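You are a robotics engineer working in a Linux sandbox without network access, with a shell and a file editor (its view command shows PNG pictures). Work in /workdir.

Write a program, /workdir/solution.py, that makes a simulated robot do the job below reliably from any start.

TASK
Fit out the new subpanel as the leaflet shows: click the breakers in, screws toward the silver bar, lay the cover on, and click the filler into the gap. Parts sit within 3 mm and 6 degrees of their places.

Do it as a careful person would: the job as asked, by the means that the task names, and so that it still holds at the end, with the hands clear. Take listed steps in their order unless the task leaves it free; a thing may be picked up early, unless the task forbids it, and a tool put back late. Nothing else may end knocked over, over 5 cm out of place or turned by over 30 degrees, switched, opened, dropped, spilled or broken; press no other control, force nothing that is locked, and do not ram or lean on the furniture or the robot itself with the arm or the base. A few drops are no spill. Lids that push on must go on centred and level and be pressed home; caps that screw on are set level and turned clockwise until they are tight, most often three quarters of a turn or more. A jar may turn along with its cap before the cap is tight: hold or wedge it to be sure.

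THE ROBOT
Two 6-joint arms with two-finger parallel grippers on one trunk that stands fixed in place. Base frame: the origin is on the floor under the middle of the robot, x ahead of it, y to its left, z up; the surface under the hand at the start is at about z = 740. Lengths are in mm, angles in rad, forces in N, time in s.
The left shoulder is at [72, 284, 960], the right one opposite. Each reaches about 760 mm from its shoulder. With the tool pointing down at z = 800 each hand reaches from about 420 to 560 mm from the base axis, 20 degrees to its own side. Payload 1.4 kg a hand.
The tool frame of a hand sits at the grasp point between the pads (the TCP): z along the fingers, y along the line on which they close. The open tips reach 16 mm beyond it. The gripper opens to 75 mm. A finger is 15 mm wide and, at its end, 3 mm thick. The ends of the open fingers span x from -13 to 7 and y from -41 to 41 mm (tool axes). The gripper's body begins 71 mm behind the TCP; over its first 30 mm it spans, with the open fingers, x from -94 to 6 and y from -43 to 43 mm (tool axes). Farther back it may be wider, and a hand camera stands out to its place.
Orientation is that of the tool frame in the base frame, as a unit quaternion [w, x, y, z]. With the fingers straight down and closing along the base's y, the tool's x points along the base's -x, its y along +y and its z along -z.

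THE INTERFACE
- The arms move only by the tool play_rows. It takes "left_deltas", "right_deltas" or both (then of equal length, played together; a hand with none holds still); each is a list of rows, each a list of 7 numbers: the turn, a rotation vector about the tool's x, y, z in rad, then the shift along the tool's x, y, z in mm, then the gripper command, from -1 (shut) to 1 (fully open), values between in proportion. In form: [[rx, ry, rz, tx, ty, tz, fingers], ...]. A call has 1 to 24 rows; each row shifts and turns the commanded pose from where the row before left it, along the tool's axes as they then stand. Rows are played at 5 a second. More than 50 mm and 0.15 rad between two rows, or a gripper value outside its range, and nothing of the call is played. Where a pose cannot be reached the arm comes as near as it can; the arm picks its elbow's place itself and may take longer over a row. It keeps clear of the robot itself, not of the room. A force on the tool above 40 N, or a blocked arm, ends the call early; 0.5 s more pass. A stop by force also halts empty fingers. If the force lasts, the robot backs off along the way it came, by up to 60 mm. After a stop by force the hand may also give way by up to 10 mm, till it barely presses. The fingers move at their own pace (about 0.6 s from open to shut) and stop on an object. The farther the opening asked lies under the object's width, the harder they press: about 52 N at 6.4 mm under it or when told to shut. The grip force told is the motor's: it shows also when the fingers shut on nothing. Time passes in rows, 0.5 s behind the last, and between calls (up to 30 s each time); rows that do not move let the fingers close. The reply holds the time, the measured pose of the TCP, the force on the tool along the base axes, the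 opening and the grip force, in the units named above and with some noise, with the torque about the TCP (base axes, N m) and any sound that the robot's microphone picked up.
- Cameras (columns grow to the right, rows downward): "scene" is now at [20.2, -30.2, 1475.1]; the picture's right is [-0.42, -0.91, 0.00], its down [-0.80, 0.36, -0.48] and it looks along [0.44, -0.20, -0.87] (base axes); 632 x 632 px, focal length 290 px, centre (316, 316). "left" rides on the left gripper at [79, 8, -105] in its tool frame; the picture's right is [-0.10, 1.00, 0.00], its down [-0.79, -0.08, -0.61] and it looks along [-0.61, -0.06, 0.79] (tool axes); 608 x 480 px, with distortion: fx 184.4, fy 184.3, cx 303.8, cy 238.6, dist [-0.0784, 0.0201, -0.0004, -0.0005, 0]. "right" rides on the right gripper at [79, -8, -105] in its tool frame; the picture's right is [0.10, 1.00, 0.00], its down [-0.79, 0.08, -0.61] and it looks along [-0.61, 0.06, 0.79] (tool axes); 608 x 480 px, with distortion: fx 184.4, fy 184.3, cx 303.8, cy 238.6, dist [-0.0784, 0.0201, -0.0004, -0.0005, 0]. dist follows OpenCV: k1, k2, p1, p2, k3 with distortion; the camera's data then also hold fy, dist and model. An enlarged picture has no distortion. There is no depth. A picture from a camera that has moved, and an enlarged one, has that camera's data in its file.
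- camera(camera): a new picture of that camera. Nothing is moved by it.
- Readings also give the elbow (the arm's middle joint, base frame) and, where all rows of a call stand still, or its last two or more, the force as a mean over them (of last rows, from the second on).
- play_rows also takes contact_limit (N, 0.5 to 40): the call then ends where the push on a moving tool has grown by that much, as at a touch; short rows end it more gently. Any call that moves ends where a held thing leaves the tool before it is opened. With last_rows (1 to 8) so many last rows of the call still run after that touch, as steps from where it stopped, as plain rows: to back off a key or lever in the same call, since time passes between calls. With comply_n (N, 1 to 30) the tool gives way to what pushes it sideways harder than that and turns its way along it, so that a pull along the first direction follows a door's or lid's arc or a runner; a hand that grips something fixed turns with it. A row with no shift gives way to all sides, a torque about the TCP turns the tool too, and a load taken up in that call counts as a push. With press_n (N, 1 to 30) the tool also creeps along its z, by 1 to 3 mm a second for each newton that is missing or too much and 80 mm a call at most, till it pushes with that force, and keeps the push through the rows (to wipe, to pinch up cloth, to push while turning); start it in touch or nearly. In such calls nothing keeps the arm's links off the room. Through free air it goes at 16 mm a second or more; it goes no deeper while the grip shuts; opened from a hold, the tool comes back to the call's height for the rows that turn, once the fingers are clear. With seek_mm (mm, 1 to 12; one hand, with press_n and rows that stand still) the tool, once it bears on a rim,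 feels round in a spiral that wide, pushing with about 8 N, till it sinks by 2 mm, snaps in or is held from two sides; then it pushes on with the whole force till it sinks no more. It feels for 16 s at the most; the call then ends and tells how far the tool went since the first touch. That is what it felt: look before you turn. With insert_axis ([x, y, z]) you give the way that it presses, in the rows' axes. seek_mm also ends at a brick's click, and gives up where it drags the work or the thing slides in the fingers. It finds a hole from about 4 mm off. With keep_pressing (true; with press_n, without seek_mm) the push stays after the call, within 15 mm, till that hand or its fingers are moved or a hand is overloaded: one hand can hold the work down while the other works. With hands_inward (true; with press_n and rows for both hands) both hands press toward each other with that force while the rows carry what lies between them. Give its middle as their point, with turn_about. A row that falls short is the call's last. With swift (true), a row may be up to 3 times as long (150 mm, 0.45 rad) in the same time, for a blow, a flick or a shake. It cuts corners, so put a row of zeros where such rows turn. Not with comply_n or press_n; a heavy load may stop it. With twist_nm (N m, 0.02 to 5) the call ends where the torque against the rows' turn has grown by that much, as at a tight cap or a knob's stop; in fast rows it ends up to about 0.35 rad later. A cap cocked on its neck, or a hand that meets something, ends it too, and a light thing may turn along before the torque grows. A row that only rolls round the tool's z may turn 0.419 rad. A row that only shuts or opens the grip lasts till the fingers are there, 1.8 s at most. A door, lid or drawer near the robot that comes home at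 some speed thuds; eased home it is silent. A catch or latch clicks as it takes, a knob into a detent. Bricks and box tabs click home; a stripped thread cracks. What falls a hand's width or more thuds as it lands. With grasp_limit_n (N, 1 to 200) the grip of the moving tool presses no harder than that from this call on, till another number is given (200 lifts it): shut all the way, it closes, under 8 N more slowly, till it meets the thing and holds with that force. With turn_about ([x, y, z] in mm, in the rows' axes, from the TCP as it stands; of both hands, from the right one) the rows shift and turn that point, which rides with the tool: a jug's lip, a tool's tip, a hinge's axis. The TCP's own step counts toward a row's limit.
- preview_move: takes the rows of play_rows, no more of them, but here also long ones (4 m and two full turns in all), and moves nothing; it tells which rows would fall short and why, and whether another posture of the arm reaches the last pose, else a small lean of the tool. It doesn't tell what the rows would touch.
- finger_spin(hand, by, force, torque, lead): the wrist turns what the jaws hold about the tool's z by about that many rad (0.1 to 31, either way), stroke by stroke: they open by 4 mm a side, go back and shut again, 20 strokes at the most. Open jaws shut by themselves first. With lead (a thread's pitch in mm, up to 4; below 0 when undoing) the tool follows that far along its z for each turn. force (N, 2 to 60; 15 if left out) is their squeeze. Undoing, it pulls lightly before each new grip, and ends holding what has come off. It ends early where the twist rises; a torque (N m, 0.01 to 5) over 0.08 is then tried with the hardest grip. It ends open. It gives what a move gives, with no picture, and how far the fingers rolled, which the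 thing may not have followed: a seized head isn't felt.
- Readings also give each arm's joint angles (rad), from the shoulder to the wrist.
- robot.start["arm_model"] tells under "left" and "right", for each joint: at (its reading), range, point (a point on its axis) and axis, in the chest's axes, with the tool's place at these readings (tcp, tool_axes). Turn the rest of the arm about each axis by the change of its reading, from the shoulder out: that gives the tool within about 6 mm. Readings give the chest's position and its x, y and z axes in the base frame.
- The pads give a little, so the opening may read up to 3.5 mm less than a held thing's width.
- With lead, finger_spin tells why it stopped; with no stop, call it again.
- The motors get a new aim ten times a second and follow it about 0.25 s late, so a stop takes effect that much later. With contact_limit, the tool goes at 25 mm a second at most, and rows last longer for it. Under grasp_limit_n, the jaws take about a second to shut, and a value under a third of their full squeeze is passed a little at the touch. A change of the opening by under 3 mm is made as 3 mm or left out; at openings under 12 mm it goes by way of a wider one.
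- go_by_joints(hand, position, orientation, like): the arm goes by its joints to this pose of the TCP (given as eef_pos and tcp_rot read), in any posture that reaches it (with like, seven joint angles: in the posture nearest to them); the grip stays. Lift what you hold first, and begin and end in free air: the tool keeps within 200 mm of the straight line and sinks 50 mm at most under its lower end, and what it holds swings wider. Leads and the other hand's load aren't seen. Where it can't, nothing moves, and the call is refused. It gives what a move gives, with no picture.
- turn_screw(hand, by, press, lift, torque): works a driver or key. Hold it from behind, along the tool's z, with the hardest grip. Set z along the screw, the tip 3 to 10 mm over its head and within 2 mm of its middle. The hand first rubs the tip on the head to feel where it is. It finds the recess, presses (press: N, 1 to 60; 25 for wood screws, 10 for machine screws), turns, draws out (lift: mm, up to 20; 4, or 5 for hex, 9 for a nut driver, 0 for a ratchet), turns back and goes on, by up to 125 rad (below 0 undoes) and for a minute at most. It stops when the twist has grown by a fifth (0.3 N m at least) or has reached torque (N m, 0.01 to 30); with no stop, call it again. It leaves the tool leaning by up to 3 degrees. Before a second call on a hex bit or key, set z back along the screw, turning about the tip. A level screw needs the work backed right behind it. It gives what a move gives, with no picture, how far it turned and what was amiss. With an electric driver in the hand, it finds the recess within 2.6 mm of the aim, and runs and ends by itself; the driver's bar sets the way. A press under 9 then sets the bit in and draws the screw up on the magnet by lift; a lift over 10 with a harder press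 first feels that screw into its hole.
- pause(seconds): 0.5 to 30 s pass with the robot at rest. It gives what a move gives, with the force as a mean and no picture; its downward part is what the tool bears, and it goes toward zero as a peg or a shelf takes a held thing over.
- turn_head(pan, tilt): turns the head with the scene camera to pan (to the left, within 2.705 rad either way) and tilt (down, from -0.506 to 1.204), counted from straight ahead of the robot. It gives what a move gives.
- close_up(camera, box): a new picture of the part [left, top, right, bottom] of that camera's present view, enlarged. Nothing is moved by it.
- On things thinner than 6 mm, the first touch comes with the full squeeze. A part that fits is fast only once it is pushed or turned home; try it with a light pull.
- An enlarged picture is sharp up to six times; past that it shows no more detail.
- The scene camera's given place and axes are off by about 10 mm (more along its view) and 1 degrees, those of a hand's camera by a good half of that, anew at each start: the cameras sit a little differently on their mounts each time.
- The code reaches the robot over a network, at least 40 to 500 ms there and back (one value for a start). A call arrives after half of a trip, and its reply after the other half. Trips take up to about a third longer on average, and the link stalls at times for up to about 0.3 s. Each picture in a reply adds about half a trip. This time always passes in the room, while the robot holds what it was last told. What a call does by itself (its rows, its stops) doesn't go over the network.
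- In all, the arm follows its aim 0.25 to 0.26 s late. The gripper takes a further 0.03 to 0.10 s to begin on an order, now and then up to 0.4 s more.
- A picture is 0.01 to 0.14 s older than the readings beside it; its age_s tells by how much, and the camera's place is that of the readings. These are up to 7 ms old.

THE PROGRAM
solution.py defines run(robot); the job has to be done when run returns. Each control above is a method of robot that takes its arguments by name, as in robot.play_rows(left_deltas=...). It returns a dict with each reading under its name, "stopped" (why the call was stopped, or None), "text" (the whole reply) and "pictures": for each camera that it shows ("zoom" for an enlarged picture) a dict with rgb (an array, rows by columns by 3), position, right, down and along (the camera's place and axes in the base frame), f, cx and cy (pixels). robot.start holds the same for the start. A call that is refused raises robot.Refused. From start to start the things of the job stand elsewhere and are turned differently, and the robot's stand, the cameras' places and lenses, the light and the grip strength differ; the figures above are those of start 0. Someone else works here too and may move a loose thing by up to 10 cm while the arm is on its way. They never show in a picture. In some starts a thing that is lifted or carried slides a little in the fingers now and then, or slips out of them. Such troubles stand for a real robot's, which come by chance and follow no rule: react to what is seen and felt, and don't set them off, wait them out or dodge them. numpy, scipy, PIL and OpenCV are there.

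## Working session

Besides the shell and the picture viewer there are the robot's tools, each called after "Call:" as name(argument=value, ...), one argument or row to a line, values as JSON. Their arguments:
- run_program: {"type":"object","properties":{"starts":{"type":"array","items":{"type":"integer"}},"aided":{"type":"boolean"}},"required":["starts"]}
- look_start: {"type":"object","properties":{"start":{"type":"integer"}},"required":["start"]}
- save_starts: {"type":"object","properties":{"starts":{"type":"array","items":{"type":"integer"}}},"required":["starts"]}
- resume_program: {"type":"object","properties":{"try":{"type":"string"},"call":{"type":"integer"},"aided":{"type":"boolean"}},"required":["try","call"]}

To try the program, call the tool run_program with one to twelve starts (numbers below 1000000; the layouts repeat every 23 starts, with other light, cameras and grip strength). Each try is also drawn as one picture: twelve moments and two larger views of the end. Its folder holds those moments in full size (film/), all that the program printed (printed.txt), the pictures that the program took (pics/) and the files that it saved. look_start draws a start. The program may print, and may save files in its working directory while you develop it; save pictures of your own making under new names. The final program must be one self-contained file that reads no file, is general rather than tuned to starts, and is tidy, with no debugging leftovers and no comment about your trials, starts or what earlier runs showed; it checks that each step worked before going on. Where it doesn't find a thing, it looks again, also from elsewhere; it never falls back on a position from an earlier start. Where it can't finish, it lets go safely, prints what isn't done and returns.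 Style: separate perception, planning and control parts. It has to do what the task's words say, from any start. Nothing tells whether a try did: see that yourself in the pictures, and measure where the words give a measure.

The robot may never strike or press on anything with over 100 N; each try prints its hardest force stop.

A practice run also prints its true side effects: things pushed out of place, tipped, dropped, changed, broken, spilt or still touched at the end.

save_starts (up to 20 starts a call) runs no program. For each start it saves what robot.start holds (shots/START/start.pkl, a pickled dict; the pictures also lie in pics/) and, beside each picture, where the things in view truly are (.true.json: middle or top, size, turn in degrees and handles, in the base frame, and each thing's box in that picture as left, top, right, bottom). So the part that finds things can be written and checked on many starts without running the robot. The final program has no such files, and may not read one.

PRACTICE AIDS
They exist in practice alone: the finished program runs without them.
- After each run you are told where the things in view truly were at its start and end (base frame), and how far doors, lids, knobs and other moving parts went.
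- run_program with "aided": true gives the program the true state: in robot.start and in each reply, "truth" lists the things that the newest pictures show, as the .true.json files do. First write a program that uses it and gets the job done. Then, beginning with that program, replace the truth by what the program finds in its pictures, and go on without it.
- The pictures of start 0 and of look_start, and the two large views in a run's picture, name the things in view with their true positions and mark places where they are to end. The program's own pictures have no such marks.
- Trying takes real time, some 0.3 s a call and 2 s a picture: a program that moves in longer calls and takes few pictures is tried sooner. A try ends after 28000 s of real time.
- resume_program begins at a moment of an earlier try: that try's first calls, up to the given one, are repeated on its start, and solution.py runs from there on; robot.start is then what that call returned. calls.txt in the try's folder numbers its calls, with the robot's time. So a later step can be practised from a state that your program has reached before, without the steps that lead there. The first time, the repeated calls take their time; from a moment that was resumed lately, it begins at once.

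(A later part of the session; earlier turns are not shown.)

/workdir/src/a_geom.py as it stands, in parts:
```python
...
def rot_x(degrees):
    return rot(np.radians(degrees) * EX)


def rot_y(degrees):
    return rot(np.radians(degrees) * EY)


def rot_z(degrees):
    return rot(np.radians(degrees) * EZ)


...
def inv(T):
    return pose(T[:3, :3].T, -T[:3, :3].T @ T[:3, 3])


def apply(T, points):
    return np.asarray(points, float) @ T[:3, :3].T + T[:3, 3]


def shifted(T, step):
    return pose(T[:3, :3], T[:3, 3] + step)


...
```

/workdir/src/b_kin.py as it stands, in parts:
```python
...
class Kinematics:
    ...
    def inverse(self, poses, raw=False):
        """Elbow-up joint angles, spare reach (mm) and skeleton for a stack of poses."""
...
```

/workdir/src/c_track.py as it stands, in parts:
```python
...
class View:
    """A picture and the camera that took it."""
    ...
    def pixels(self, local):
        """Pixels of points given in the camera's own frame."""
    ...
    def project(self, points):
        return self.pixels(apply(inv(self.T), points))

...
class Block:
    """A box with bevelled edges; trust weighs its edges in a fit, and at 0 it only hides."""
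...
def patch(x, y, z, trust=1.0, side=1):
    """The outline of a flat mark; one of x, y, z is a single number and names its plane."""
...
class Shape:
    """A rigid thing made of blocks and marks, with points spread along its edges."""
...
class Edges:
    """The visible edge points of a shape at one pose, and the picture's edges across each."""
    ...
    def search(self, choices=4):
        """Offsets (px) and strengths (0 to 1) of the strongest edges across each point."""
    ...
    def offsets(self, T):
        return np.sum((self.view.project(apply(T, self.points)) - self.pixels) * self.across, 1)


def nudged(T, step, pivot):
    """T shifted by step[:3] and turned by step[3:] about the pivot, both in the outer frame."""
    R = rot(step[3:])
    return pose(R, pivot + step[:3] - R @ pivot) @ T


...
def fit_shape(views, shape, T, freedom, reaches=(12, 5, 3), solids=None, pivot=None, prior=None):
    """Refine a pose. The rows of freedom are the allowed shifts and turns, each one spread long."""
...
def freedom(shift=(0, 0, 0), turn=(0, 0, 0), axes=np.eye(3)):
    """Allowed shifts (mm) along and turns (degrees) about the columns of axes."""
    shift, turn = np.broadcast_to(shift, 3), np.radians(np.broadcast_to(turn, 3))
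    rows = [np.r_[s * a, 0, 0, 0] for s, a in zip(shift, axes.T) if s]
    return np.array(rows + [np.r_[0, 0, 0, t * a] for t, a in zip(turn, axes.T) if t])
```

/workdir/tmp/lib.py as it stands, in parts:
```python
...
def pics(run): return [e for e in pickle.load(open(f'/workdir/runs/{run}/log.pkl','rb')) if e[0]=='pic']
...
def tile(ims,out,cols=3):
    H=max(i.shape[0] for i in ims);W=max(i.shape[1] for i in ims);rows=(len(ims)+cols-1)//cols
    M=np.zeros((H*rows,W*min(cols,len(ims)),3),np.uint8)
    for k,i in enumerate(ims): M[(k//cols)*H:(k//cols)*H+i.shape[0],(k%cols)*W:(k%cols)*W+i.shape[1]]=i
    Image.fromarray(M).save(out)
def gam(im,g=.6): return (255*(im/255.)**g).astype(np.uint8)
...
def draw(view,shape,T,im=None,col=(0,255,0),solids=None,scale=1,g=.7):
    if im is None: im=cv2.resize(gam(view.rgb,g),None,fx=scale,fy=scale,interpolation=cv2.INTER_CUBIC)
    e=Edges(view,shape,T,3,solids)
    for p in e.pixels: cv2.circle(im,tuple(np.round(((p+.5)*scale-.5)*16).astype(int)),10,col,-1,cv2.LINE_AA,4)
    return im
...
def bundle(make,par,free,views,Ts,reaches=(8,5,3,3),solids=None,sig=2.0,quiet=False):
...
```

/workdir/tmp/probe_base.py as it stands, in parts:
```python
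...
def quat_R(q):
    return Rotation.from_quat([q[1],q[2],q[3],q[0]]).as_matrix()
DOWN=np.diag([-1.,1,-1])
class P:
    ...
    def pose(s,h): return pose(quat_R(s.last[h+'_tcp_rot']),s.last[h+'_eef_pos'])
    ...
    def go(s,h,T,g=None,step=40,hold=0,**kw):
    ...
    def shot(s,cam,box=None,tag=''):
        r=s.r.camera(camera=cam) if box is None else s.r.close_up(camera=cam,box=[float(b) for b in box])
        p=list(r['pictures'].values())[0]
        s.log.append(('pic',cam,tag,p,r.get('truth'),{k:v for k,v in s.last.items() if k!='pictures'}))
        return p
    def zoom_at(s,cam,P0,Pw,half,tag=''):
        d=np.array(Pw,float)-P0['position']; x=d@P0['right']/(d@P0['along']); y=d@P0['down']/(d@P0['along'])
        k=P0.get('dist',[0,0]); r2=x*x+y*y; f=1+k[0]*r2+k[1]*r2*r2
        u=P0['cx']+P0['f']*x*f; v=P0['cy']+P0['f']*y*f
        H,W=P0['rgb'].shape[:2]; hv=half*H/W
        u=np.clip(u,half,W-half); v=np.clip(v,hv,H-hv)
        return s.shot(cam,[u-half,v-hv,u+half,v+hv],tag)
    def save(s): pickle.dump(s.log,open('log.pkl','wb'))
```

View /workdir/tmp/a.png

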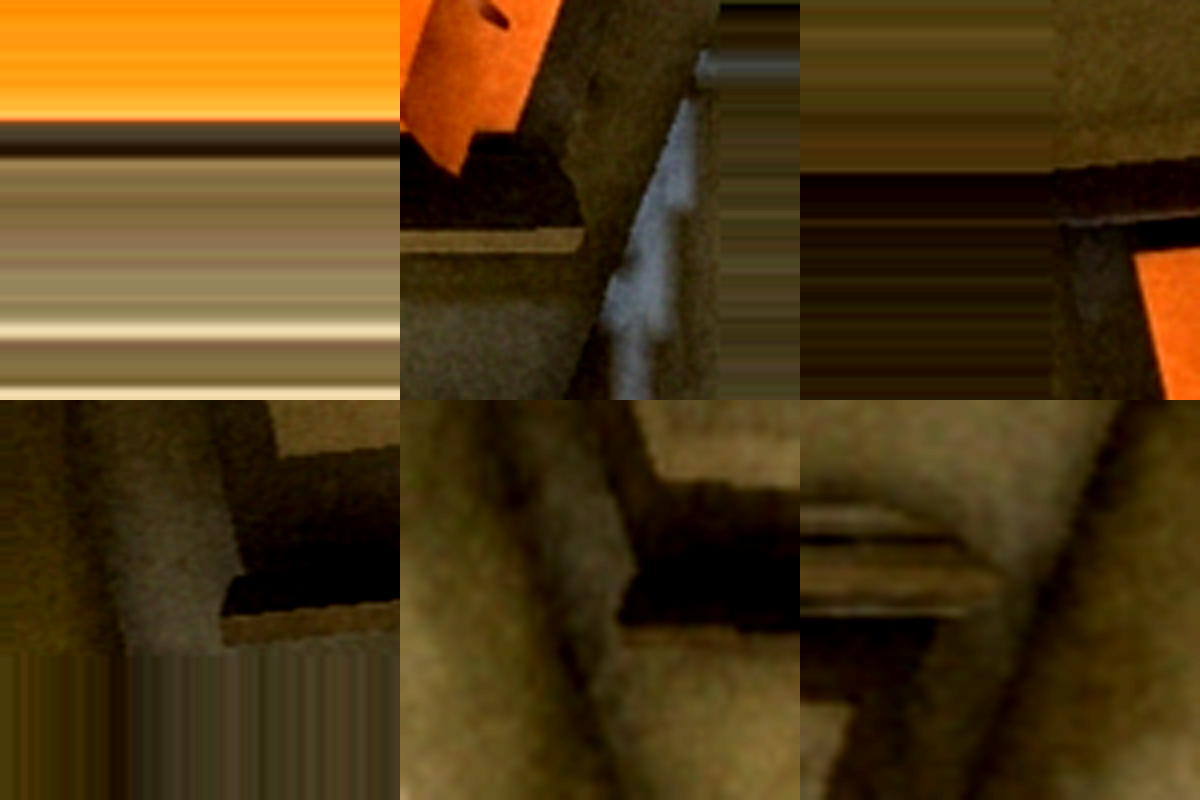

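View /workdir/tmp/b.png

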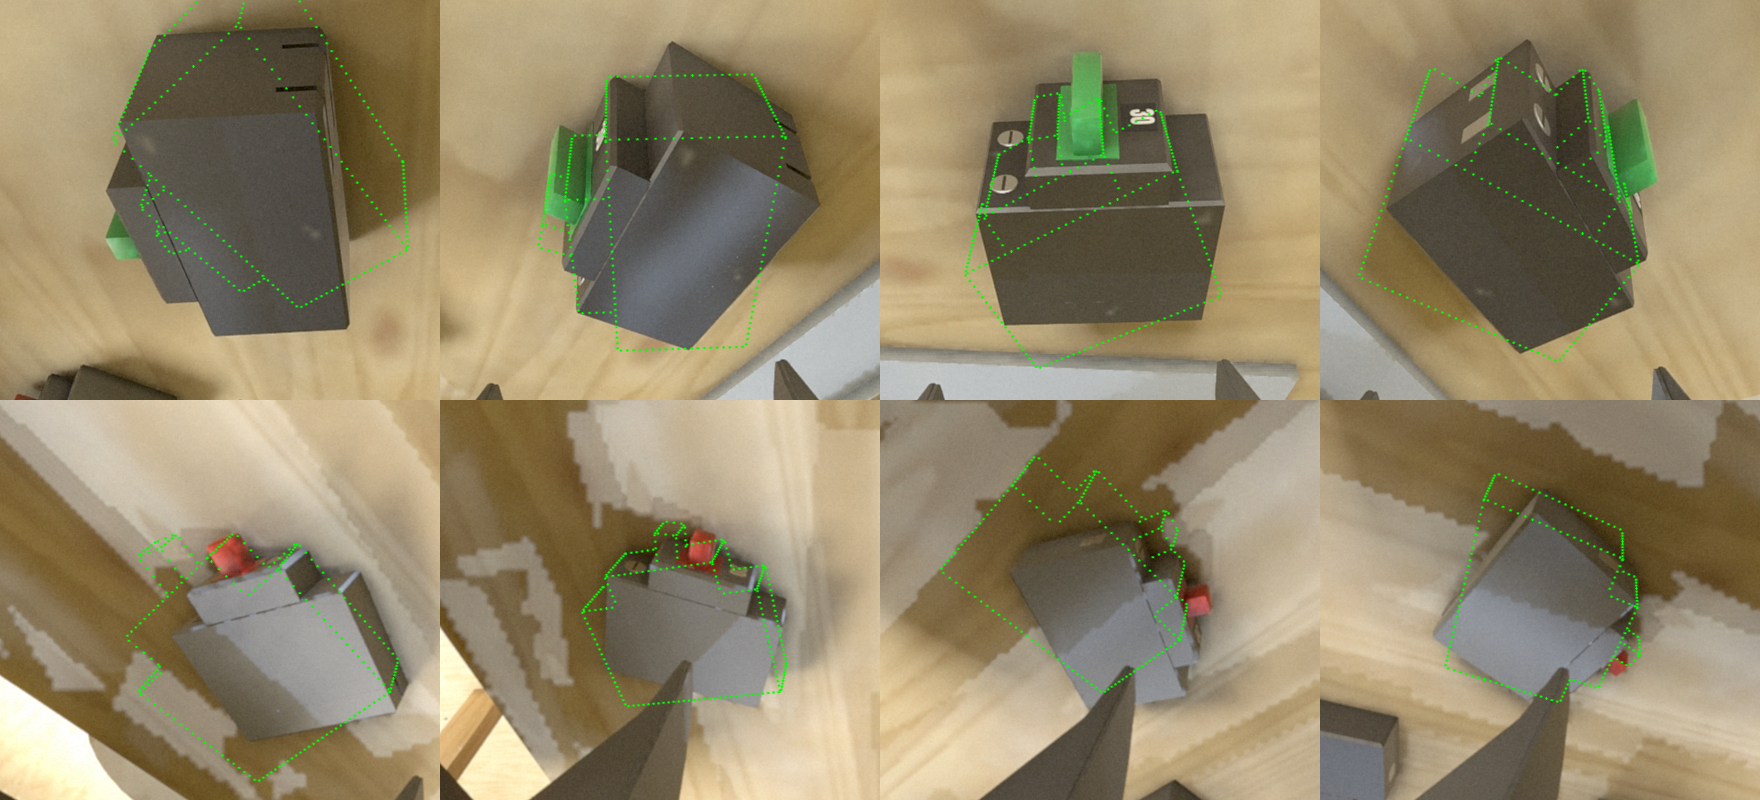

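```bash
cd /workdir; cat >> src/c_track.py <<'EOF'


class EdgeMaps:
    """A shrunk picture's edges sorted by direction, to try many poses of a shape quickly."""

    BINS = 12

    def __init__(self, view, shrink):
        self.view, self.shrink = view, shrink
        small = cv2.GaussianBlur(view.tone, (0, 0), 0.35 * shrink)[::shrink, ::shrink]
        dx, dy = cv2.Sobel(small, -1, 1, 0) / 4, cv2.Sobel(small, -1, 0, 1) / 4
        xx, yy, xy = (dx * dx).sum(2), (dy * dy).sum(2), (dx * dy).sum(2)
        power = np.hypot(xx - yy, 2 * xy)
        direction = np.arctan2(2 * xy, xx - yy)
        strength = power / (power + 0.2 ** 2)
        self.maps = np.array([
            cv2.GaussianBlur(strength * np.maximum(np.cos(direction - 2 * np.pi * k / self.BINS), 0) ** 3,
                             (0, 0), 0.8) for k in range(self.BINS)], np.float32)

    def best_shifts(self, shape, poses, span, solids=None, normal=None):
        """Each pose, slid by up to span pixels to where it fits best, with its score; best first."""
        view, n = self.view, int(np.ceil(span / self.shrink))
        padded = np.pad(self.maps, ((0, 0), (n, n + 1), (n, n + 1)))
        windows = np.lib.stride_tricks.sliding_window_view(padded, (2 * n + 1, 2 * n + 1), (1, 2))
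        results = []
        for T in poses:
            edges = Edges(view, shape, T, 0, solids)
            if edges.weights.sum() < 4:
                continue
            every = slice(None, None, 1 + len(edges.points) // 300)
            column, row = np.round(edges.pixels[every] / self.shrink).astype(int).T
            angle = np.arctan2(edges.across[every, 1], edges.across[every, 0])
            bins = np.round(angle / np.pi * self.BINS).astype(int) % self.BINS
            weights = edges.weights[every].astype(np.float32)
            scores = np.tensordot(weights / weights.sum(), windows[bins, row, column], 1)
            dv, du = np.unravel_index(scores.argmax(), scores.shape)
            middle = apply(T, edges.points.mean(0))
            plane = view.T[:3, 2] if normal is None else normal
            sideways = np.linalg.svd(plane[None])[2][1:]
            per_mm = view.project(middle + sideways) - view.project(middle)
            step = np.linalg.solve(per_mm.T, (np.array([du, dv]) - n) * self.shrink) @ sideways
            results.append((float(scores.max()), shifted(T, step)))
        return sorted(results, key=lambda r: -r[0])
EOF
cat > tmp/t.py <<'EOF'
exec(open('tmp/lib.py').read())
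L=pics('006_start7')
def make(p):
    g=p.get; W=g('W')
    B=[Block((-W,W),(-38,38),(0,g('h')),g('bev')),Block((-g('nw'),g('nw')),(g('n0'),g('n1')),(g('h')-2,g('nh')),g('bev')),
       Block((-g('tw'),g('tw')),(-g('tt'),g('tt')),(-4,g('th')),.7,frame=pose(rot_x(g('ta')),[0,g('ty'),g('nh')]))]
    return Shape(B,spacing=2.5)
def lying(c,yaw,s,W):
    R=rot_z(yaw)@rot_y(90*s); return pose(R,np.array([c[0],c[1],740+W])-R@[0,0,37.5])
ims=[];res={}
for name,c,W,tw in (('double breaker',(466,394),25,19),('twenty amp breaker',(303,-316),12.5,6),('ground fault breaker',(471,147),12.5,6)):
    par=dict(W=W,h=50,bev=1,nw=W-.5,n0=-22,n1=22,nh=63,tw=tw,tt=4,th=11,ta=12,ty=-3)
    sh=make(par); V=[View(e[3]) for e in L if e[2]==name]
    F={1:[],-1:[]}
    for v in V:
      em=EdgeMaps(v,4)
      for s in F:
        r=em.best_shifts(sh,[lying(c,y,s,W) for y in range(0,360,6)],70)
        f=max((fit_shape([v],sh,T,freedom(8,3),reaches=(12,6,3)) for _,T in r[:3]),key=lambda f:f.score)
        F[s].append(f); print(s,round(r[0][0],2),round(f.score,2),end=' | ')
    print()
    fs=max(F.values(),key=lambda fs:sum(f.score for f in fs))
    Ts=[f.T for f in fs]
    par,Ts=bundle(make,par,[k for k in par if k not in('bev',)],V,Ts)
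    res[name]=(par,Ts)
    ims+=[draw(v,make(par),T)[40:440,84:524] for v,T in list(zip(V,Ts))[:4]]
tile(ims,'tmp/b.png',4); pickle.dump(res,open('tmp/br.pkl','wb'))
EOF
time python3 tmp/t.py
```

```text
1 0.46 0.63 | -1 0.47 0.63 | 1 0.47 0.57 | -1 0.48 0.59 | 1 0.48 0.57 | -1 0.53 0.59 | 1 0.46 0.51 | -1 0.48 0.54 | 1 0.41 0.64 | -1 0.43 0.65 | 
score 0.74 W=25.66(0.06) h=50.71(0.04) nw=25.61(0.08) n0=-21.05(0.05) n1=21.07(0.04) nh=62.48(0.05) tw=19.11(0.09) tt=4.37(0.03) th=11.05(0.05) ta=-0.44(0.39) ty=-3.00(0.07)
1 0.26 0.34 | -1 0.27 0.35 | 1 0.28 0.5 | -1 0.29 0.49 | 1 0.26 0.47 | -1 0.27 0.48 | 1 0.33 0.53 | -1 0.35 0.53 | 1 0.37 0.55 | -1 0.37 0.55 | 1 0.38 0.58 | -1 0.39 0.59 | 
score 0.57 W=12.56(0.05) h=50.63(0.07) nw=12.29(0.09) n0=-21.06(0.08) n1=21.17(0.08) nh=62.81(0.08) tw=6.21(0.14) tt=4.41(0.06) th=10.33(0.08) ta=2.74(0.81) ty=-2.80(0.12)
1 0.45 0.73 | -1 0.46 0.73 | 1 0.5 0.68 | -1 0.51 0.69 | 1 0.53 0.67 | -1 0.52 0.67 | 1 0.47 0.66 | -1 0.45 0.67 | 
score 0.78 W=12.80(0.06) h=51.35(0.07) nw=12.61(0.10) n0=-21.17(0.08) n1=21.37(0.09) nh=63.28(0.08) tw=6.30(0.14) tt=4.25(0.08) th=10.80(0.11) ta=5.09(1.07) ty=-2.25(0.16)
real	0m5.503s
user	0m6.608s
sys	0m0.118s
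```

View /workdir/tmp/b.png

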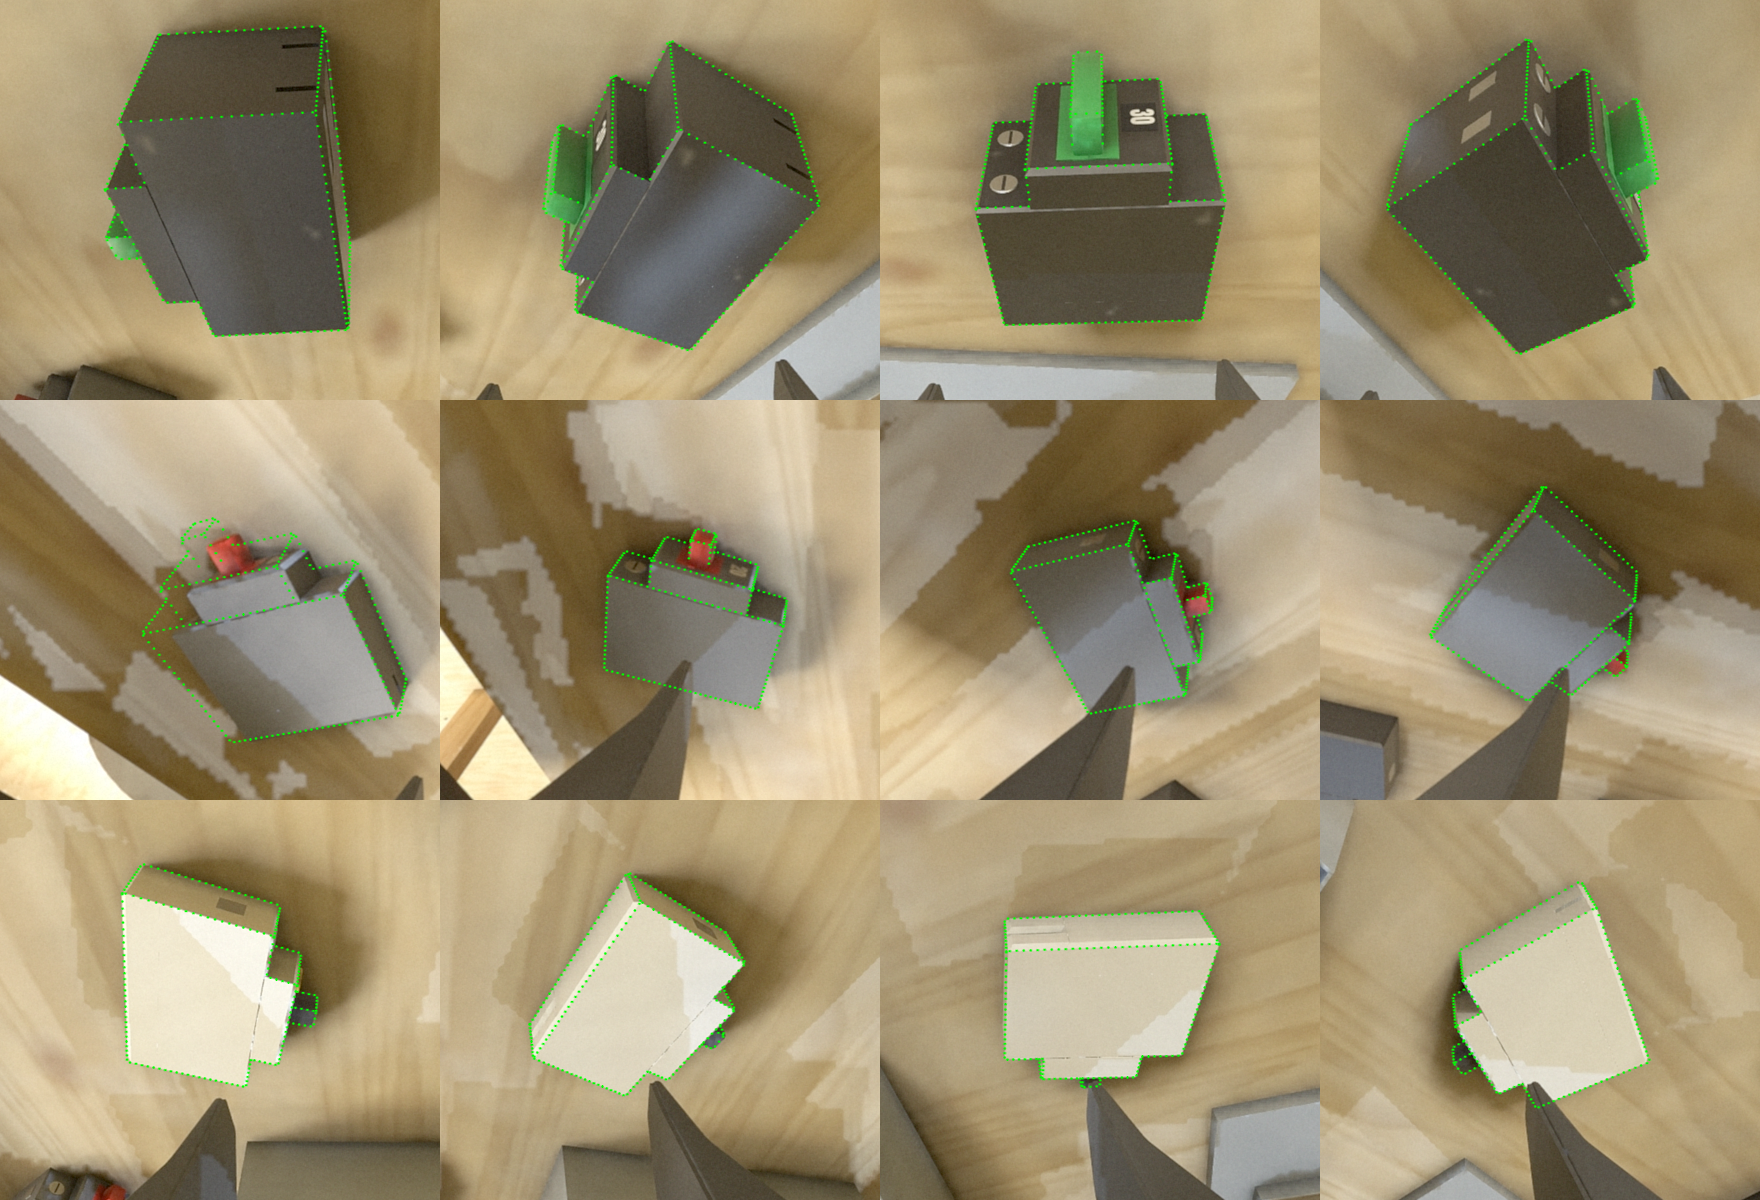

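```bash
cd /workdir; cat > tmp/p.py <<'EOF'
def camT(p): return pose(np.stack([p['right'],p['down'],p['along']],1),p['position'])
def run(robot):
    p=P(robot)
    S=robot.start['pictures']['scene']
    for h,y in(('left',250),('right',-300)):
        p.go(h,pose(DOWN,[400,y,930]))
        for g in (1,0,-.7):
            p.go(h,p.cmd[h],g=g,hold=3)
            p.shot(h,[204,170,404,328],tag='finger')
    for t in robot.start['truth']:
        if t['name'] in('subpanel cover','filler plate'):
            p.zoom_at('scene',S,t['centre'],70 if 'cover' in t['name'] else 53,tag=t['name'])
    h='left'; p.g[h]=1
    c=[t for t in robot.start['truth'] if 'cover' in t['name']][0]['centre']
    for dx,dy,tilt,yaw in((-160,0,30,0),(-200,-130,30,20),(-200,130,30,-20)):
        T=pose(rot_z(yaw)@rot_y(-tilt)@DOWN,[c[0]+dx,c[1]+dy,850]); print(p.K[h].inverse(T[None])[:2])
        p.go(h,T); p.shot(h,[104,20,504,336],tag='cover')
    p.save()
EOF
cat src/a_geom.py src/b_kin.py tmp/probe_base.py tmp/p.py > solution.py
```

```text
(no output)
```

Call:
run_program(
  starts=[8,5],
  aided=true,
)

```text
start 8: the program ran to its end; ended at 19 s after 22 calls; force stops 0; side effects: none; picture: runs/007_start8/film.png
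truly, at the start (base frame, mm): new subpanel middle [370.0, -201.0, 774.0], turned 5.0 degrees; subpanel cover middle [737.0, 116.0, 750.0], turned 117.0 degrees; double breaker middle [504.0, 211.0, 765.0], turned 52.0 degrees; twenty amp breaker middle [461.0, -16.0, 752.0], turned -45.0 degrees; fifteen amp breaker middle [482.0, -383.0, 752.0], turned 178.0 degrees; ground fault breaker middle [470.0, 60.0, 752.0], turned -21.0 degrees; twenty amp breaker middle [602.0, -258.0, 752.0], turned -110.0 degrees; fifteen amp breaker middle [449.0, -513.0, 752.0], turned -41.0 degrees; fifteen amp breaker middle [297.0, -602.0, 752.0], turned 172.0 degrees; twenty amp breaker middle [367.0, -375.0, 752.0], turned 125.0 degrees; filler plate middle [553.0, -729.0, 750.0], turned -21.0 degrees
truly, at the end (base frame, mm): new subpanel middle [370.0, -201.0, 774.0], turned 5.0 degrees; subpanel cover middle [737.0, 116.0, 750.0], turned 117.0 degrees; double breaker middle [504.0, 211.0, 765.0], turned 52.0 degrees; twenty amp breaker middle [461.0, -16.0, 752.0], turned -45.0 degrees; fifteen amp breaker middle [482.0, -383.0, 752.0], turned 178.0 degrees; ground fault breaker middle [470.0, 60.0, 752.0], turned -21.0 degrees; twenty amp breaker middle [602.0, -258.0, 752.0], turned -110.0 degrees; fifteen amp breaker middle [449.0, -513.0, 752.0], turned -41.0 degrees; fifteen amp breaker middle [297.0, -602.0, 752.0], turned 172.0 degrees; twenty amp breaker middle [367.0, -375.0, 752.0], turned 125.0 degrees; filler plate middle [553.0, -729.0, 750.0], turned -21.0 degrees; leaflet middle [792.0, -322.0, 873.0], turned -89.0 degrees
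(array([[0.37, 0.88, 1.11, 0.65, 1.75, 0.33]]), array([48.52]))
(array([[0.65, 1.32, 0.24, 1.27, 2.  , 0.93]]), array([-2.96]))
(array([[ 0.09,  0.6 ,  1.61,  0.42,  1.44, -0.23]]), array([117.]))

start 5: the program ran to its end; ended at 27 s after 22 calls; force stops 0; side effects: none; picture: runs/007_start5/film.png
truly, at the start (base frame, mm): new subpanel middle [455.0, -227.0, 774.0], turned -10.0 degrees; subpanel cover middle [776.0, 146.0, 750.0], turned -95.0 degrees; double breaker middle [496.0, 255.0, 765.0], turned 34.0 degrees; twenty amp breaker middle [514.0, -3.0, 752.0], turned -106.0 degrees; fifteen amp breaker middle [540.0, -665.0, 752.0], turned -44.0 degrees; ground fault breaker middle [521.0, 178.0, 752.0], turned -147.0 degrees; twenty amp breaker middle [379.0, 60.0, 752.0], turned 11.0 degrees; fifteen amp breaker middle [493.0, -554.0, 752.0], turned 151.0 degrees; fifteen amp breaker middle [394.0, -695.0, 752.0], turned -113.0 degrees; twenty amp breaker middle [488.0, -446.0, 752.0], turned 110.0 degrees; filler plate middle [723.0, -606.0, 750.0], turned -125.0 degrees
truly, at the end (base frame, mm): new subpanel middle [455.0, -227.0, 774.0], turned -10.0 degrees; subpanel cover middle [776.0, 146.0, 750.0], turned -95.0 degrees; double breaker middle [496.0, 255.0, 765.0], turned 34.0 degrees; twenty amp breaker middle [514.0, -3.0, 752.0], turned -106.0 degrees; fifteen amp breaker middle [540.0, -665.0, 752.0], turned -44.0 degrees; ground fault breaker middle [521.0, 178.0, 752.0], turned -147.0 degrees; twenty amp breaker middle [379.0, 60.0, 752.0], turned 11.0 degrees; fifteen amp breaker middle [493.0, -554.0, 752.0], turned 151.0 degrees; fifteen amp breaker middle [394.0, -695.0, 752.0], turned -113.0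 degrees; twenty amp breaker middle [488.0, -446.0, 752.0], turned 110.0 degrees; filler plate middle [723.0, -606.0, 750.0], turned -125.0 degrees; leaflet middle [837.0, -305.0, 873.0], turned -96.0 degrees
(array([[0.29, 1.03, 0.84, 0.76, 1.72, 0.26]]), array([23.22]))
(array([[0.56, 1.33, 0.24, 1.23, 1.98, 0.84]]), array([-14.7]))
(array([[ 0.02,  0.74,  1.37,  0.53,  1.41, -0.29]]), array([80.65]))
```

```bash
cd /workdir; cat > tmp/t.py <<'EOF'
exec(open('tmp/lib.py').read())
L=pics('007_start8'); M=pics('007_start5')
ims=[]
for e,h in zip(L[:6],['left']*3+['right']*3):
    v=View(e[3]); T=pose(quat_R(e[5][h+'_tcp_rot']),e[5][h+'_eef_pos']); g=e[5][h+'_finger_gap']; im=gam(v.rgb,.6).copy()
    print(h,g,(inv(T)@v.T).round(3).tolist() if g>70 else '',v.f,v.centre)
    for s in(-1,1):
        for P,c in (([2,s*g/2,16],(255,0,0)),([-13,s*g/2,16],(0,0,255)),([0,s*g/2,0],(0,255,0)),([10,s*g/2,-62],(255,0,255)),([6,s*g/2,-23],(255,0,255))):
            cv2.circle(im,tuple(v.project(apply(T,P)).round().astype(int)),2,c,-1)
    ims.append(im)
tile(ims,'tmp/a.png')
tile([gam(e[3]['rgb'],.8) for e in (L[6],L[8],L[10])]+[gam(e[3]['rgb'],.7) for e in pics('006_start7')[-3:]],'tmp/b.png')
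EOF
python3 tmp/t.py
```

```text
left 74.9 [[-0.095, -0.787, -0.609, 80.02], [0.995, -0.076, -0.057, 7.269], [-0.002, -0.612, 0.791, -105.275], [0.0, 0.0, 0.0, 1.0]] [538.8 538.8] [302.4 206.8]
left 38.1  [538.8 538.8] [302.4 206.8]
left 10.8  [538.8 538.8] [302.4 206.8]
right 74.9 [[0.098, -0.787, -0.609, 79.135], [0.995, 0.077, 0.061, -7.612], [-0.001, -0.612, 0.791, -106.274], [0.0, 0.0, 0.0, 1.0]] [538.8 538.8] [302.4 206.8]
right 38.1  [538.8 538.8] [302.4 206.8]
right 10.8  [538.8 538.8] [302.4 206.8]
```

View /workdir/tmp/a.png

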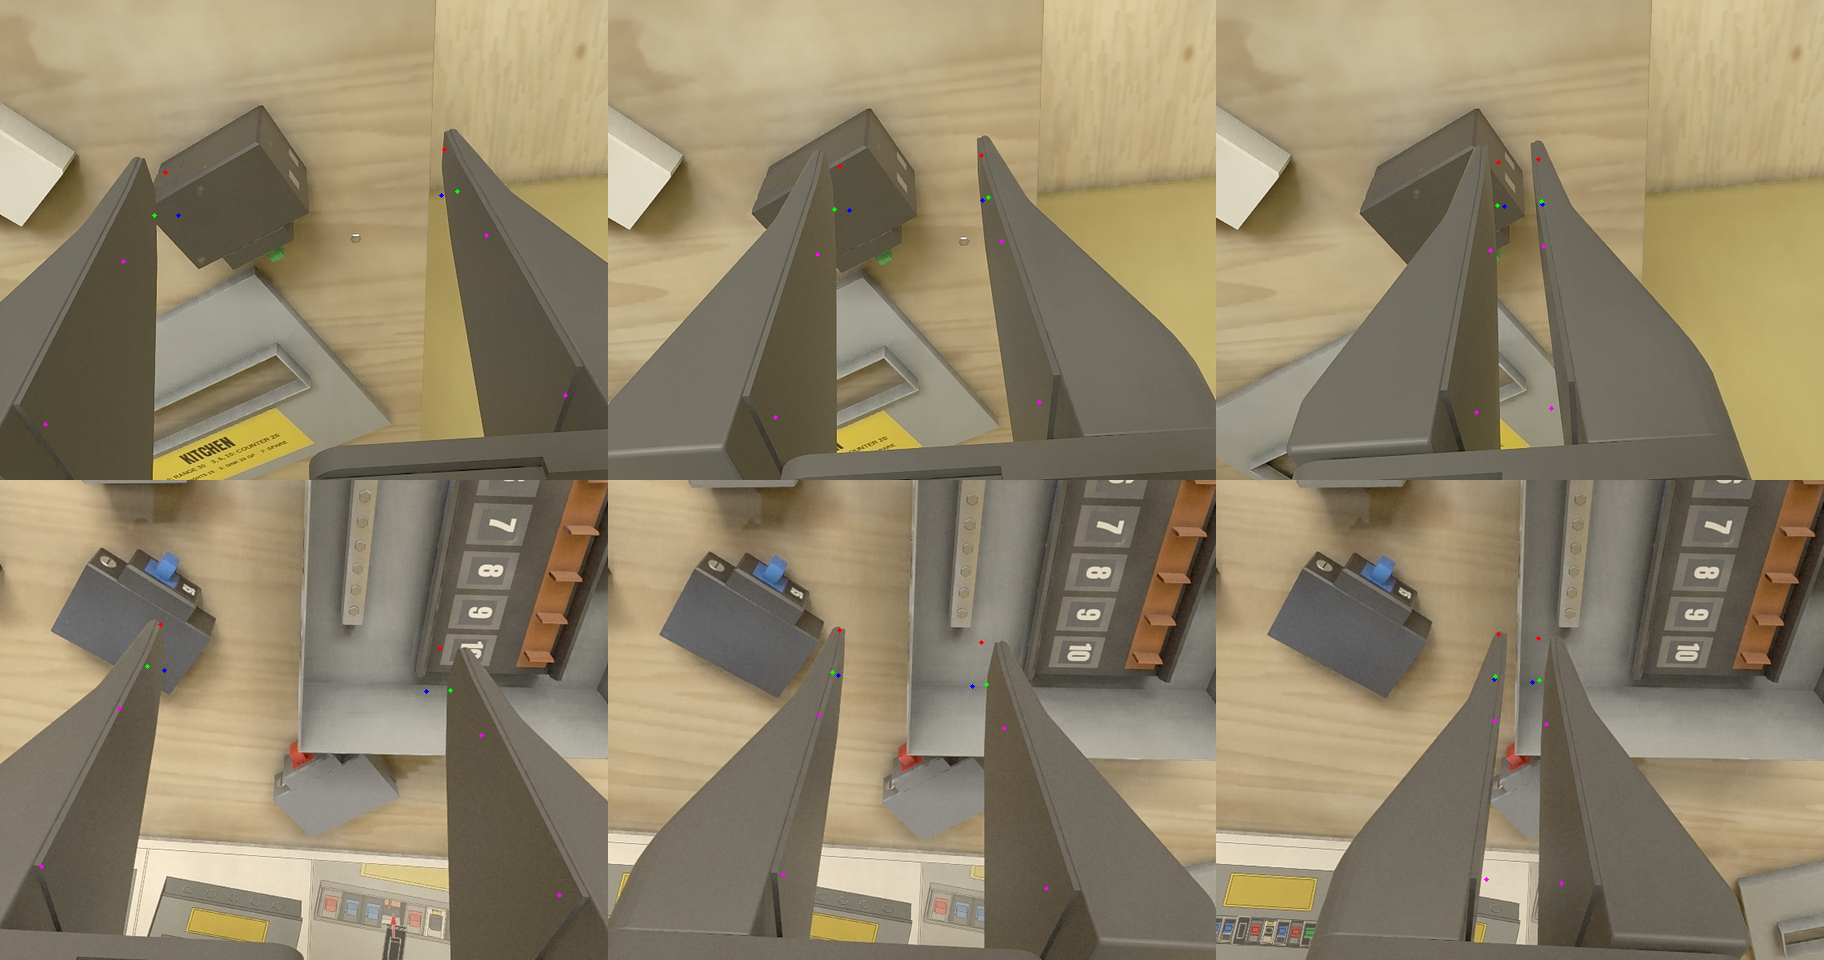

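View /workdir/tmp/b.png

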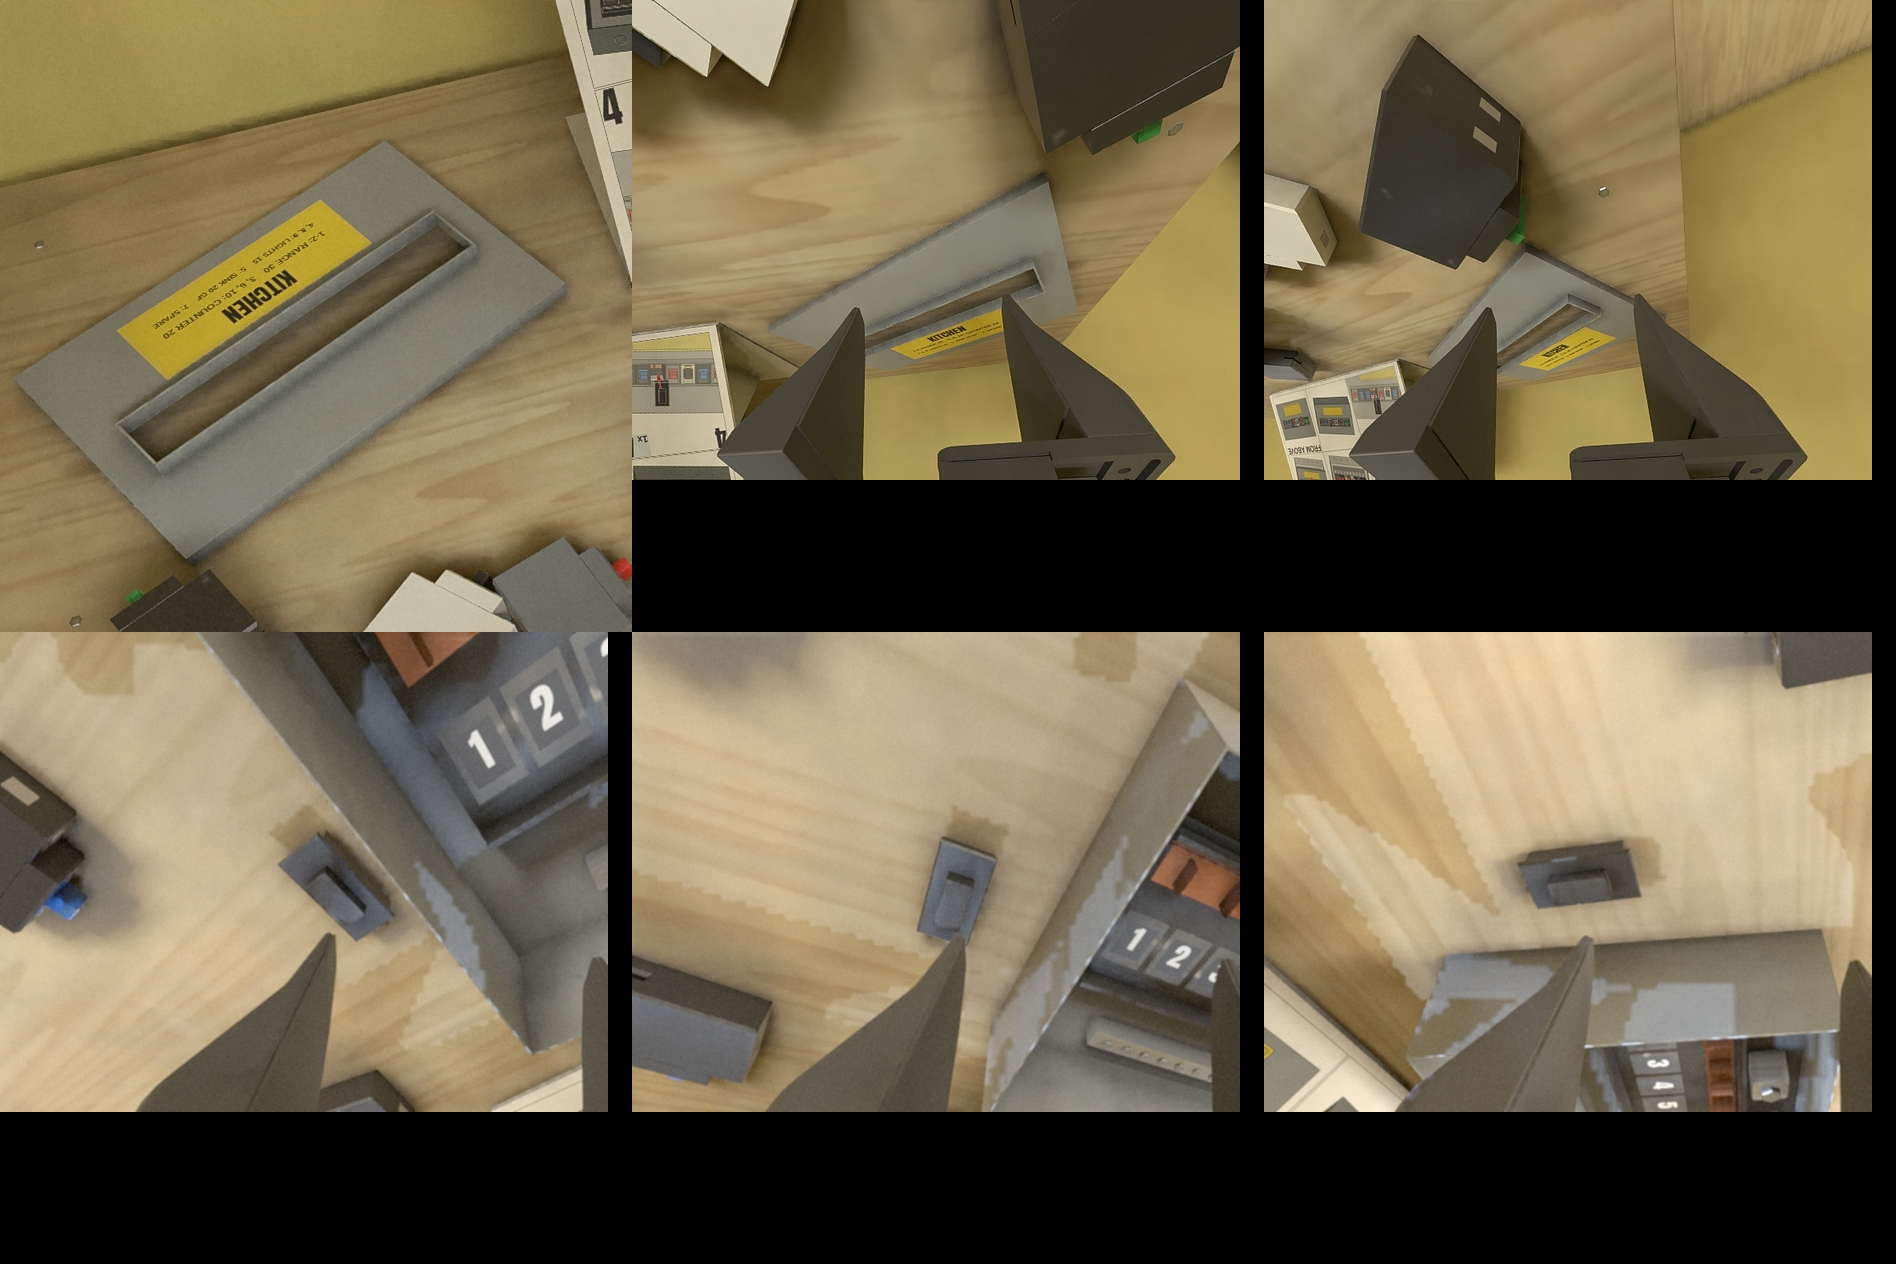

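```bash
cd /workdir; cat > tmp/t.py <<'EOF'
exec(open('tmp/lib.py').read())
L=pics('007_start8'); M=pics('007_start5')
# ---- fingers: own small bundle adjustment (shared curves, one mount per camera)
ZB=[15.5,8,0,-12,-25,-40]; ZO=[15,5,-5,-18,-32]
par=dict(b=1.0,tx=3,tz=16,**{f'bx{i}':x for i,x in enumerate([-7,-13,-19,-28,-40,-58])},**{f'ox{i}':x for i,x in enumerate([3,4.5,6,8,10])},**{f'oy{i}':y for i,y in enumerate([4,6,9,16,23])})
def make(p,g):
    Mk=[];n=np.array([.6,0,-.8])
    for s in(-1,1):
        back=[[p['tx'],p['b'],p['tz']]]+[[p[f'bx{i}'],p['b'],z] for i,z in enumerate(ZB)]
        outer=[[p[f'ox{i}'],p[f'oy{i}'],z] for i,z in enumerate(ZO)]
        tip=[[p['tx'],p['b'],p['tz']],[p['tx'],p['b']+2.5,p['tz']]]
        for line in(back,outer,tip):
            P=(np.array(line)+[0,g/2,0])*[1,s,1]
            Mk+=[(a,b,n,1) for a,b in zip(P,P[1:])]
    return Shape([Block((-1,1),(-1,1),(400,401),trust=0)],Mk,spacing=1.5)
D=[]
for R_,c0 in((L,0),(M,2)):
  for k,(e,h) in enumerate(zip(R_[:6],['left']*3+['right']*3)):
    v=View(e[3]); T=pose(quat_R(e[5][h+'_tcp_rot']),e[5][h+'_eef_pos']); v.T=inv(T)@v.T; D.append((v,e[5][h+'_finger_gap'],c0+k//3))
for k in range(len(D)): D[k][0].T=D[3*(k//3)][0].T
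Ts=[]
for c in range(4):
    v,g,_=D[3*c]; sh=make(par,g); T=EdgeMaps(v,3).best_shifts(sh,[np.eye(4)],40)[0][1]
    f=fit_shape([v],sh,T,freedom(5,.5),reaches=(12,8),prior=np.eye(4)); Ts.append(f.T); print(f.score,f.T[:3,3])
free=list(par);n=len(free);Fr=freedom(4,.5);X=np.zeros((4,6));pv=np.array([79,0,-105.])
for c in range(4): X[c,:3]=Ts[c][:3,3]/4
for reach in(14,10,8,6,4,3,3):
    Js=[];F=[];S=[];W=[]
    for v,g,c in D:
        sh=make(par,g);T=nudged(np.eye(4),X[c]@Fr,pv); e=Edges(v,sh,T,reach); f,s=e.search(); J=np.zeros((len(f),n+24))
        for k,name in enumerate(free):
            s2=make({**par,name:par[name]+1e-4},g)
            if len(s2.points)==len(sh.points): J[:,k]=np.sum((v.project(apply(T,s2.points[e.index]))-e.pixels)*e.across,1)/1e-4*3
        for k in range(6): J[:,n+6*c+k]=e.offsets(nudged(T,Fr[k]*.01,pv))/.01
        Js.append(J);F.append(f);S.append(s);W.append(e.weights)
    J,F,S,W=map(np.concatenate,(Js,F,S,W)); x=np.zeros(n+24); x0=np.r_[np.zeros(n),X.ravel()]
    for width in np.geomspace(.55*reach,max(.2*reach,.7),8):
        miss=F-(J@x)[:,None]; b=S*np.exp(-.5*(miss/width)**2); sh_=b/(b.sum(1,keepdims=True)+.15)*W[:,None]/width**2
        H=(J.T*sh_.sum(1))@J+np.eye(n+24); x=x+np.linalg.solve(H,J.T@(sh_*miss).sum(1)-x-x0)
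    for k,name in enumerate(free): par[name]+=x[k]*3
    X+=x[n:].reshape(4,6)
print({k:round(v,2) for k,v in par.items()}); print(X@Fr*[1,1,1,57,57,57]); print((S*np.exp(-.5*(miss/1.3)**2)).max(1).mean())
tile([draw(v,make(par,g),nudged(np.eye(4),X[c]@Fr,pv)) for v,g,c in (D[0],D[2],D[9])],'tmp/a.png')
pickle.dump(par,open('tmp/fing.pkl','wb'))
# ---- cover and filler
def cover(p):
    g=p.get;X,Y,t,cx,y0,y1,w=157,g('Y'),g('t'),g('cx'),g('y0'),g('y1'),1.5
    B=[Block((-X,X),(-Y,y0+w),(0,t)),Block((-X,X),(y1-w,Y),(0,t)),Block((-X,-cx+w),(-Y,Y),(0,t)),Block((cx-w,X),(-Y,Y),(0,t))]
    H=g('H')
    B+=[Block((-cx,cx),(y0,y0+w),(t-1,H)),Block((-cx,cx),(y1-w,y1),(t-1,H)),Block((-cx,-cx+w),(y0,y1),(t-1,H)),Block((cx-w,cx),(y0,y1),(t-1,H))]
    return Shape(B,patch((-g('lx'),g('lx')),(g('l0'),g('l1')),t+.02),spacing=5)
par=dict(Y=105,t=9,cx=130,y0=-10,y1=38,H=21,lx=85,l0=-80,l1=-25)
V=[];Ts=[]
for R_,c,yaw in((L,(737,116),117),(M,(776,146),-95)):
    for e in R_:
        if 'cover' in e[2]:
            v=View(e[3]); T=pose(rot_z(yaw),[*c,740]); sh=cover(par)
            if e[2]=='cover':
                T=EdgeMaps(v,3).best_shifts(sh,[nudged(T,np.r_[0,0,0,0,np.radians(-a),np.radians(b)],v.T[:3,3]+[90,0,-60]) for a in(0,2,4) for b in(-2,0,2)],30)[0][1]
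            f=fit_shape([v],sh,T,freedom(10,2),reaches=(24,12,6) if e[2]!='cover' else (8,5)); print(round(f.score,2),end=' '); V.append(v);Ts.append(f.T)
par,Ts=bundle(cover,par,list(par),V,Ts,reaches=(16,12,8,5,3,3))
ims=[draw(v,cover(par),T) for v,T in list(zip(V,Ts))[0:8:3]]
def filler(p):
    g=p.get
    return Shape([Block((-g('a'),g('a')),(-g('b'),g('b')),(0,g('h0')+.5),.3),Block((-g('w'),g('w')),(-25,25),(g('h0'),g('h1')),.3),Block((-g('c'),g('c')),(-g('d'),g('d')),(g('h0')+.5,g('H')),.5)],spacing=2)
par=dict(a=11.5,b=21,h0=8,h1=10,w=12.4,c=5,d=12,H=20)
V=[View(e[3]) for e in pics('006_start7')[-3:]]+[View(R_[7][3]) for R_ in(L,M)]; Ts=[]
for v,c,yaw in zip(V,[(543,-316)]*3+[(553,-729),(723,-606)],[89]*3+[-21,-125]):
    r=EdgeMaps(v,2).best_shifts(filler(par),[pose(rot_z(yaw+d),[*c,740+z]) for d in(-4,0,4) for z in(-10,0,10)],70)
    Ts.append(fit_shape([v],filler(par),r[0][1],freedom(8,2),reaches=(5,3)).T)
par,Ts=bundle(filler,par,list(par),V,Ts,reaches=(4,3,3),sig=1)
for v,T in list(zip(V,Ts))[::2]:
    u=(v.project(apply(T,[0,0,10]))*3).astype(int); im=draw(v,filler(par),T,scale=3); ims.append(np.pad(im,((200,200),(250,250),(0,0)))[u[1]:u[1]+400,u[0]:u[0]+500])
tile(ims,'tmp/b.png')
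EOF
time python3 tmp/t.py
```

```text
0.4162687454702861 [ 4.32 -2.   -2.94]
0.34421989568612726 [7.58 1.91 5.23]
0.39951017599978955 [-1.42 -2.54 -0.84]
0.2737831242557806 [-4.25 -4.14 -3.45]
{'b': np.float64(0.36), 'tx': np.float64(5.41), 'tz': np.float64(22.83), 'bx0': np.float64(-7.73), 'bx1': np.float64(-13.76), 'bx2': np.float64(-19.28), 'bx3': np.float64(-26.74), 'bx4': np.float64(-35.04), 'bx5': np.float64(-44.86), 'ox0': np.float64(7.97), 'ox1': np.float64(8.45), 'ox2': np.float64(7.38), 'ox3': np.float64(10.96), 'ox4': np.float64(17.62), 'oy0': np.float64(3.75), 'oy1': np.float64(5.25), 'oy2': np.float64(7.6), 'oy3': np.float64(18.42), 'oy4': np.float64(18.0)}
[[  2.88  -0.46  -7.75   0.79  -0.08  -0.22]
 [  5.13   2.71   0.61  -0.15   0.48   0.51]
 [ -2.42  -0.8   -5.36   0.77  -0.15  -0.04]
 [  0.46  -2.09 -17.52  -0.13  -0.16  -0.05]]
0.4957435465309304
0.61 0.47 0.38 0.56 0.62 0.55 0.58 0.53 score 0.54 Y=112.84(0.16) t=0.10(0.05) cx=131.43(0.05) y0=-9.10(0.06) y1=40.05(0.09) H=12.75(0.07) lx=85.88(0.08) l0=-73.92(0.15) l1=-12.85(0.30)
score 0.60 a=12.45(0.05) b=21.40(0.06) h0=8.60(0.12) h1=8.97(0.12) w=12.48(0.05) c=6.08(0.05) d=12.72(0.06) H=18.13(0.15)
real	0m8.489s
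user	0m10.387s
sys	0m0.211s
```

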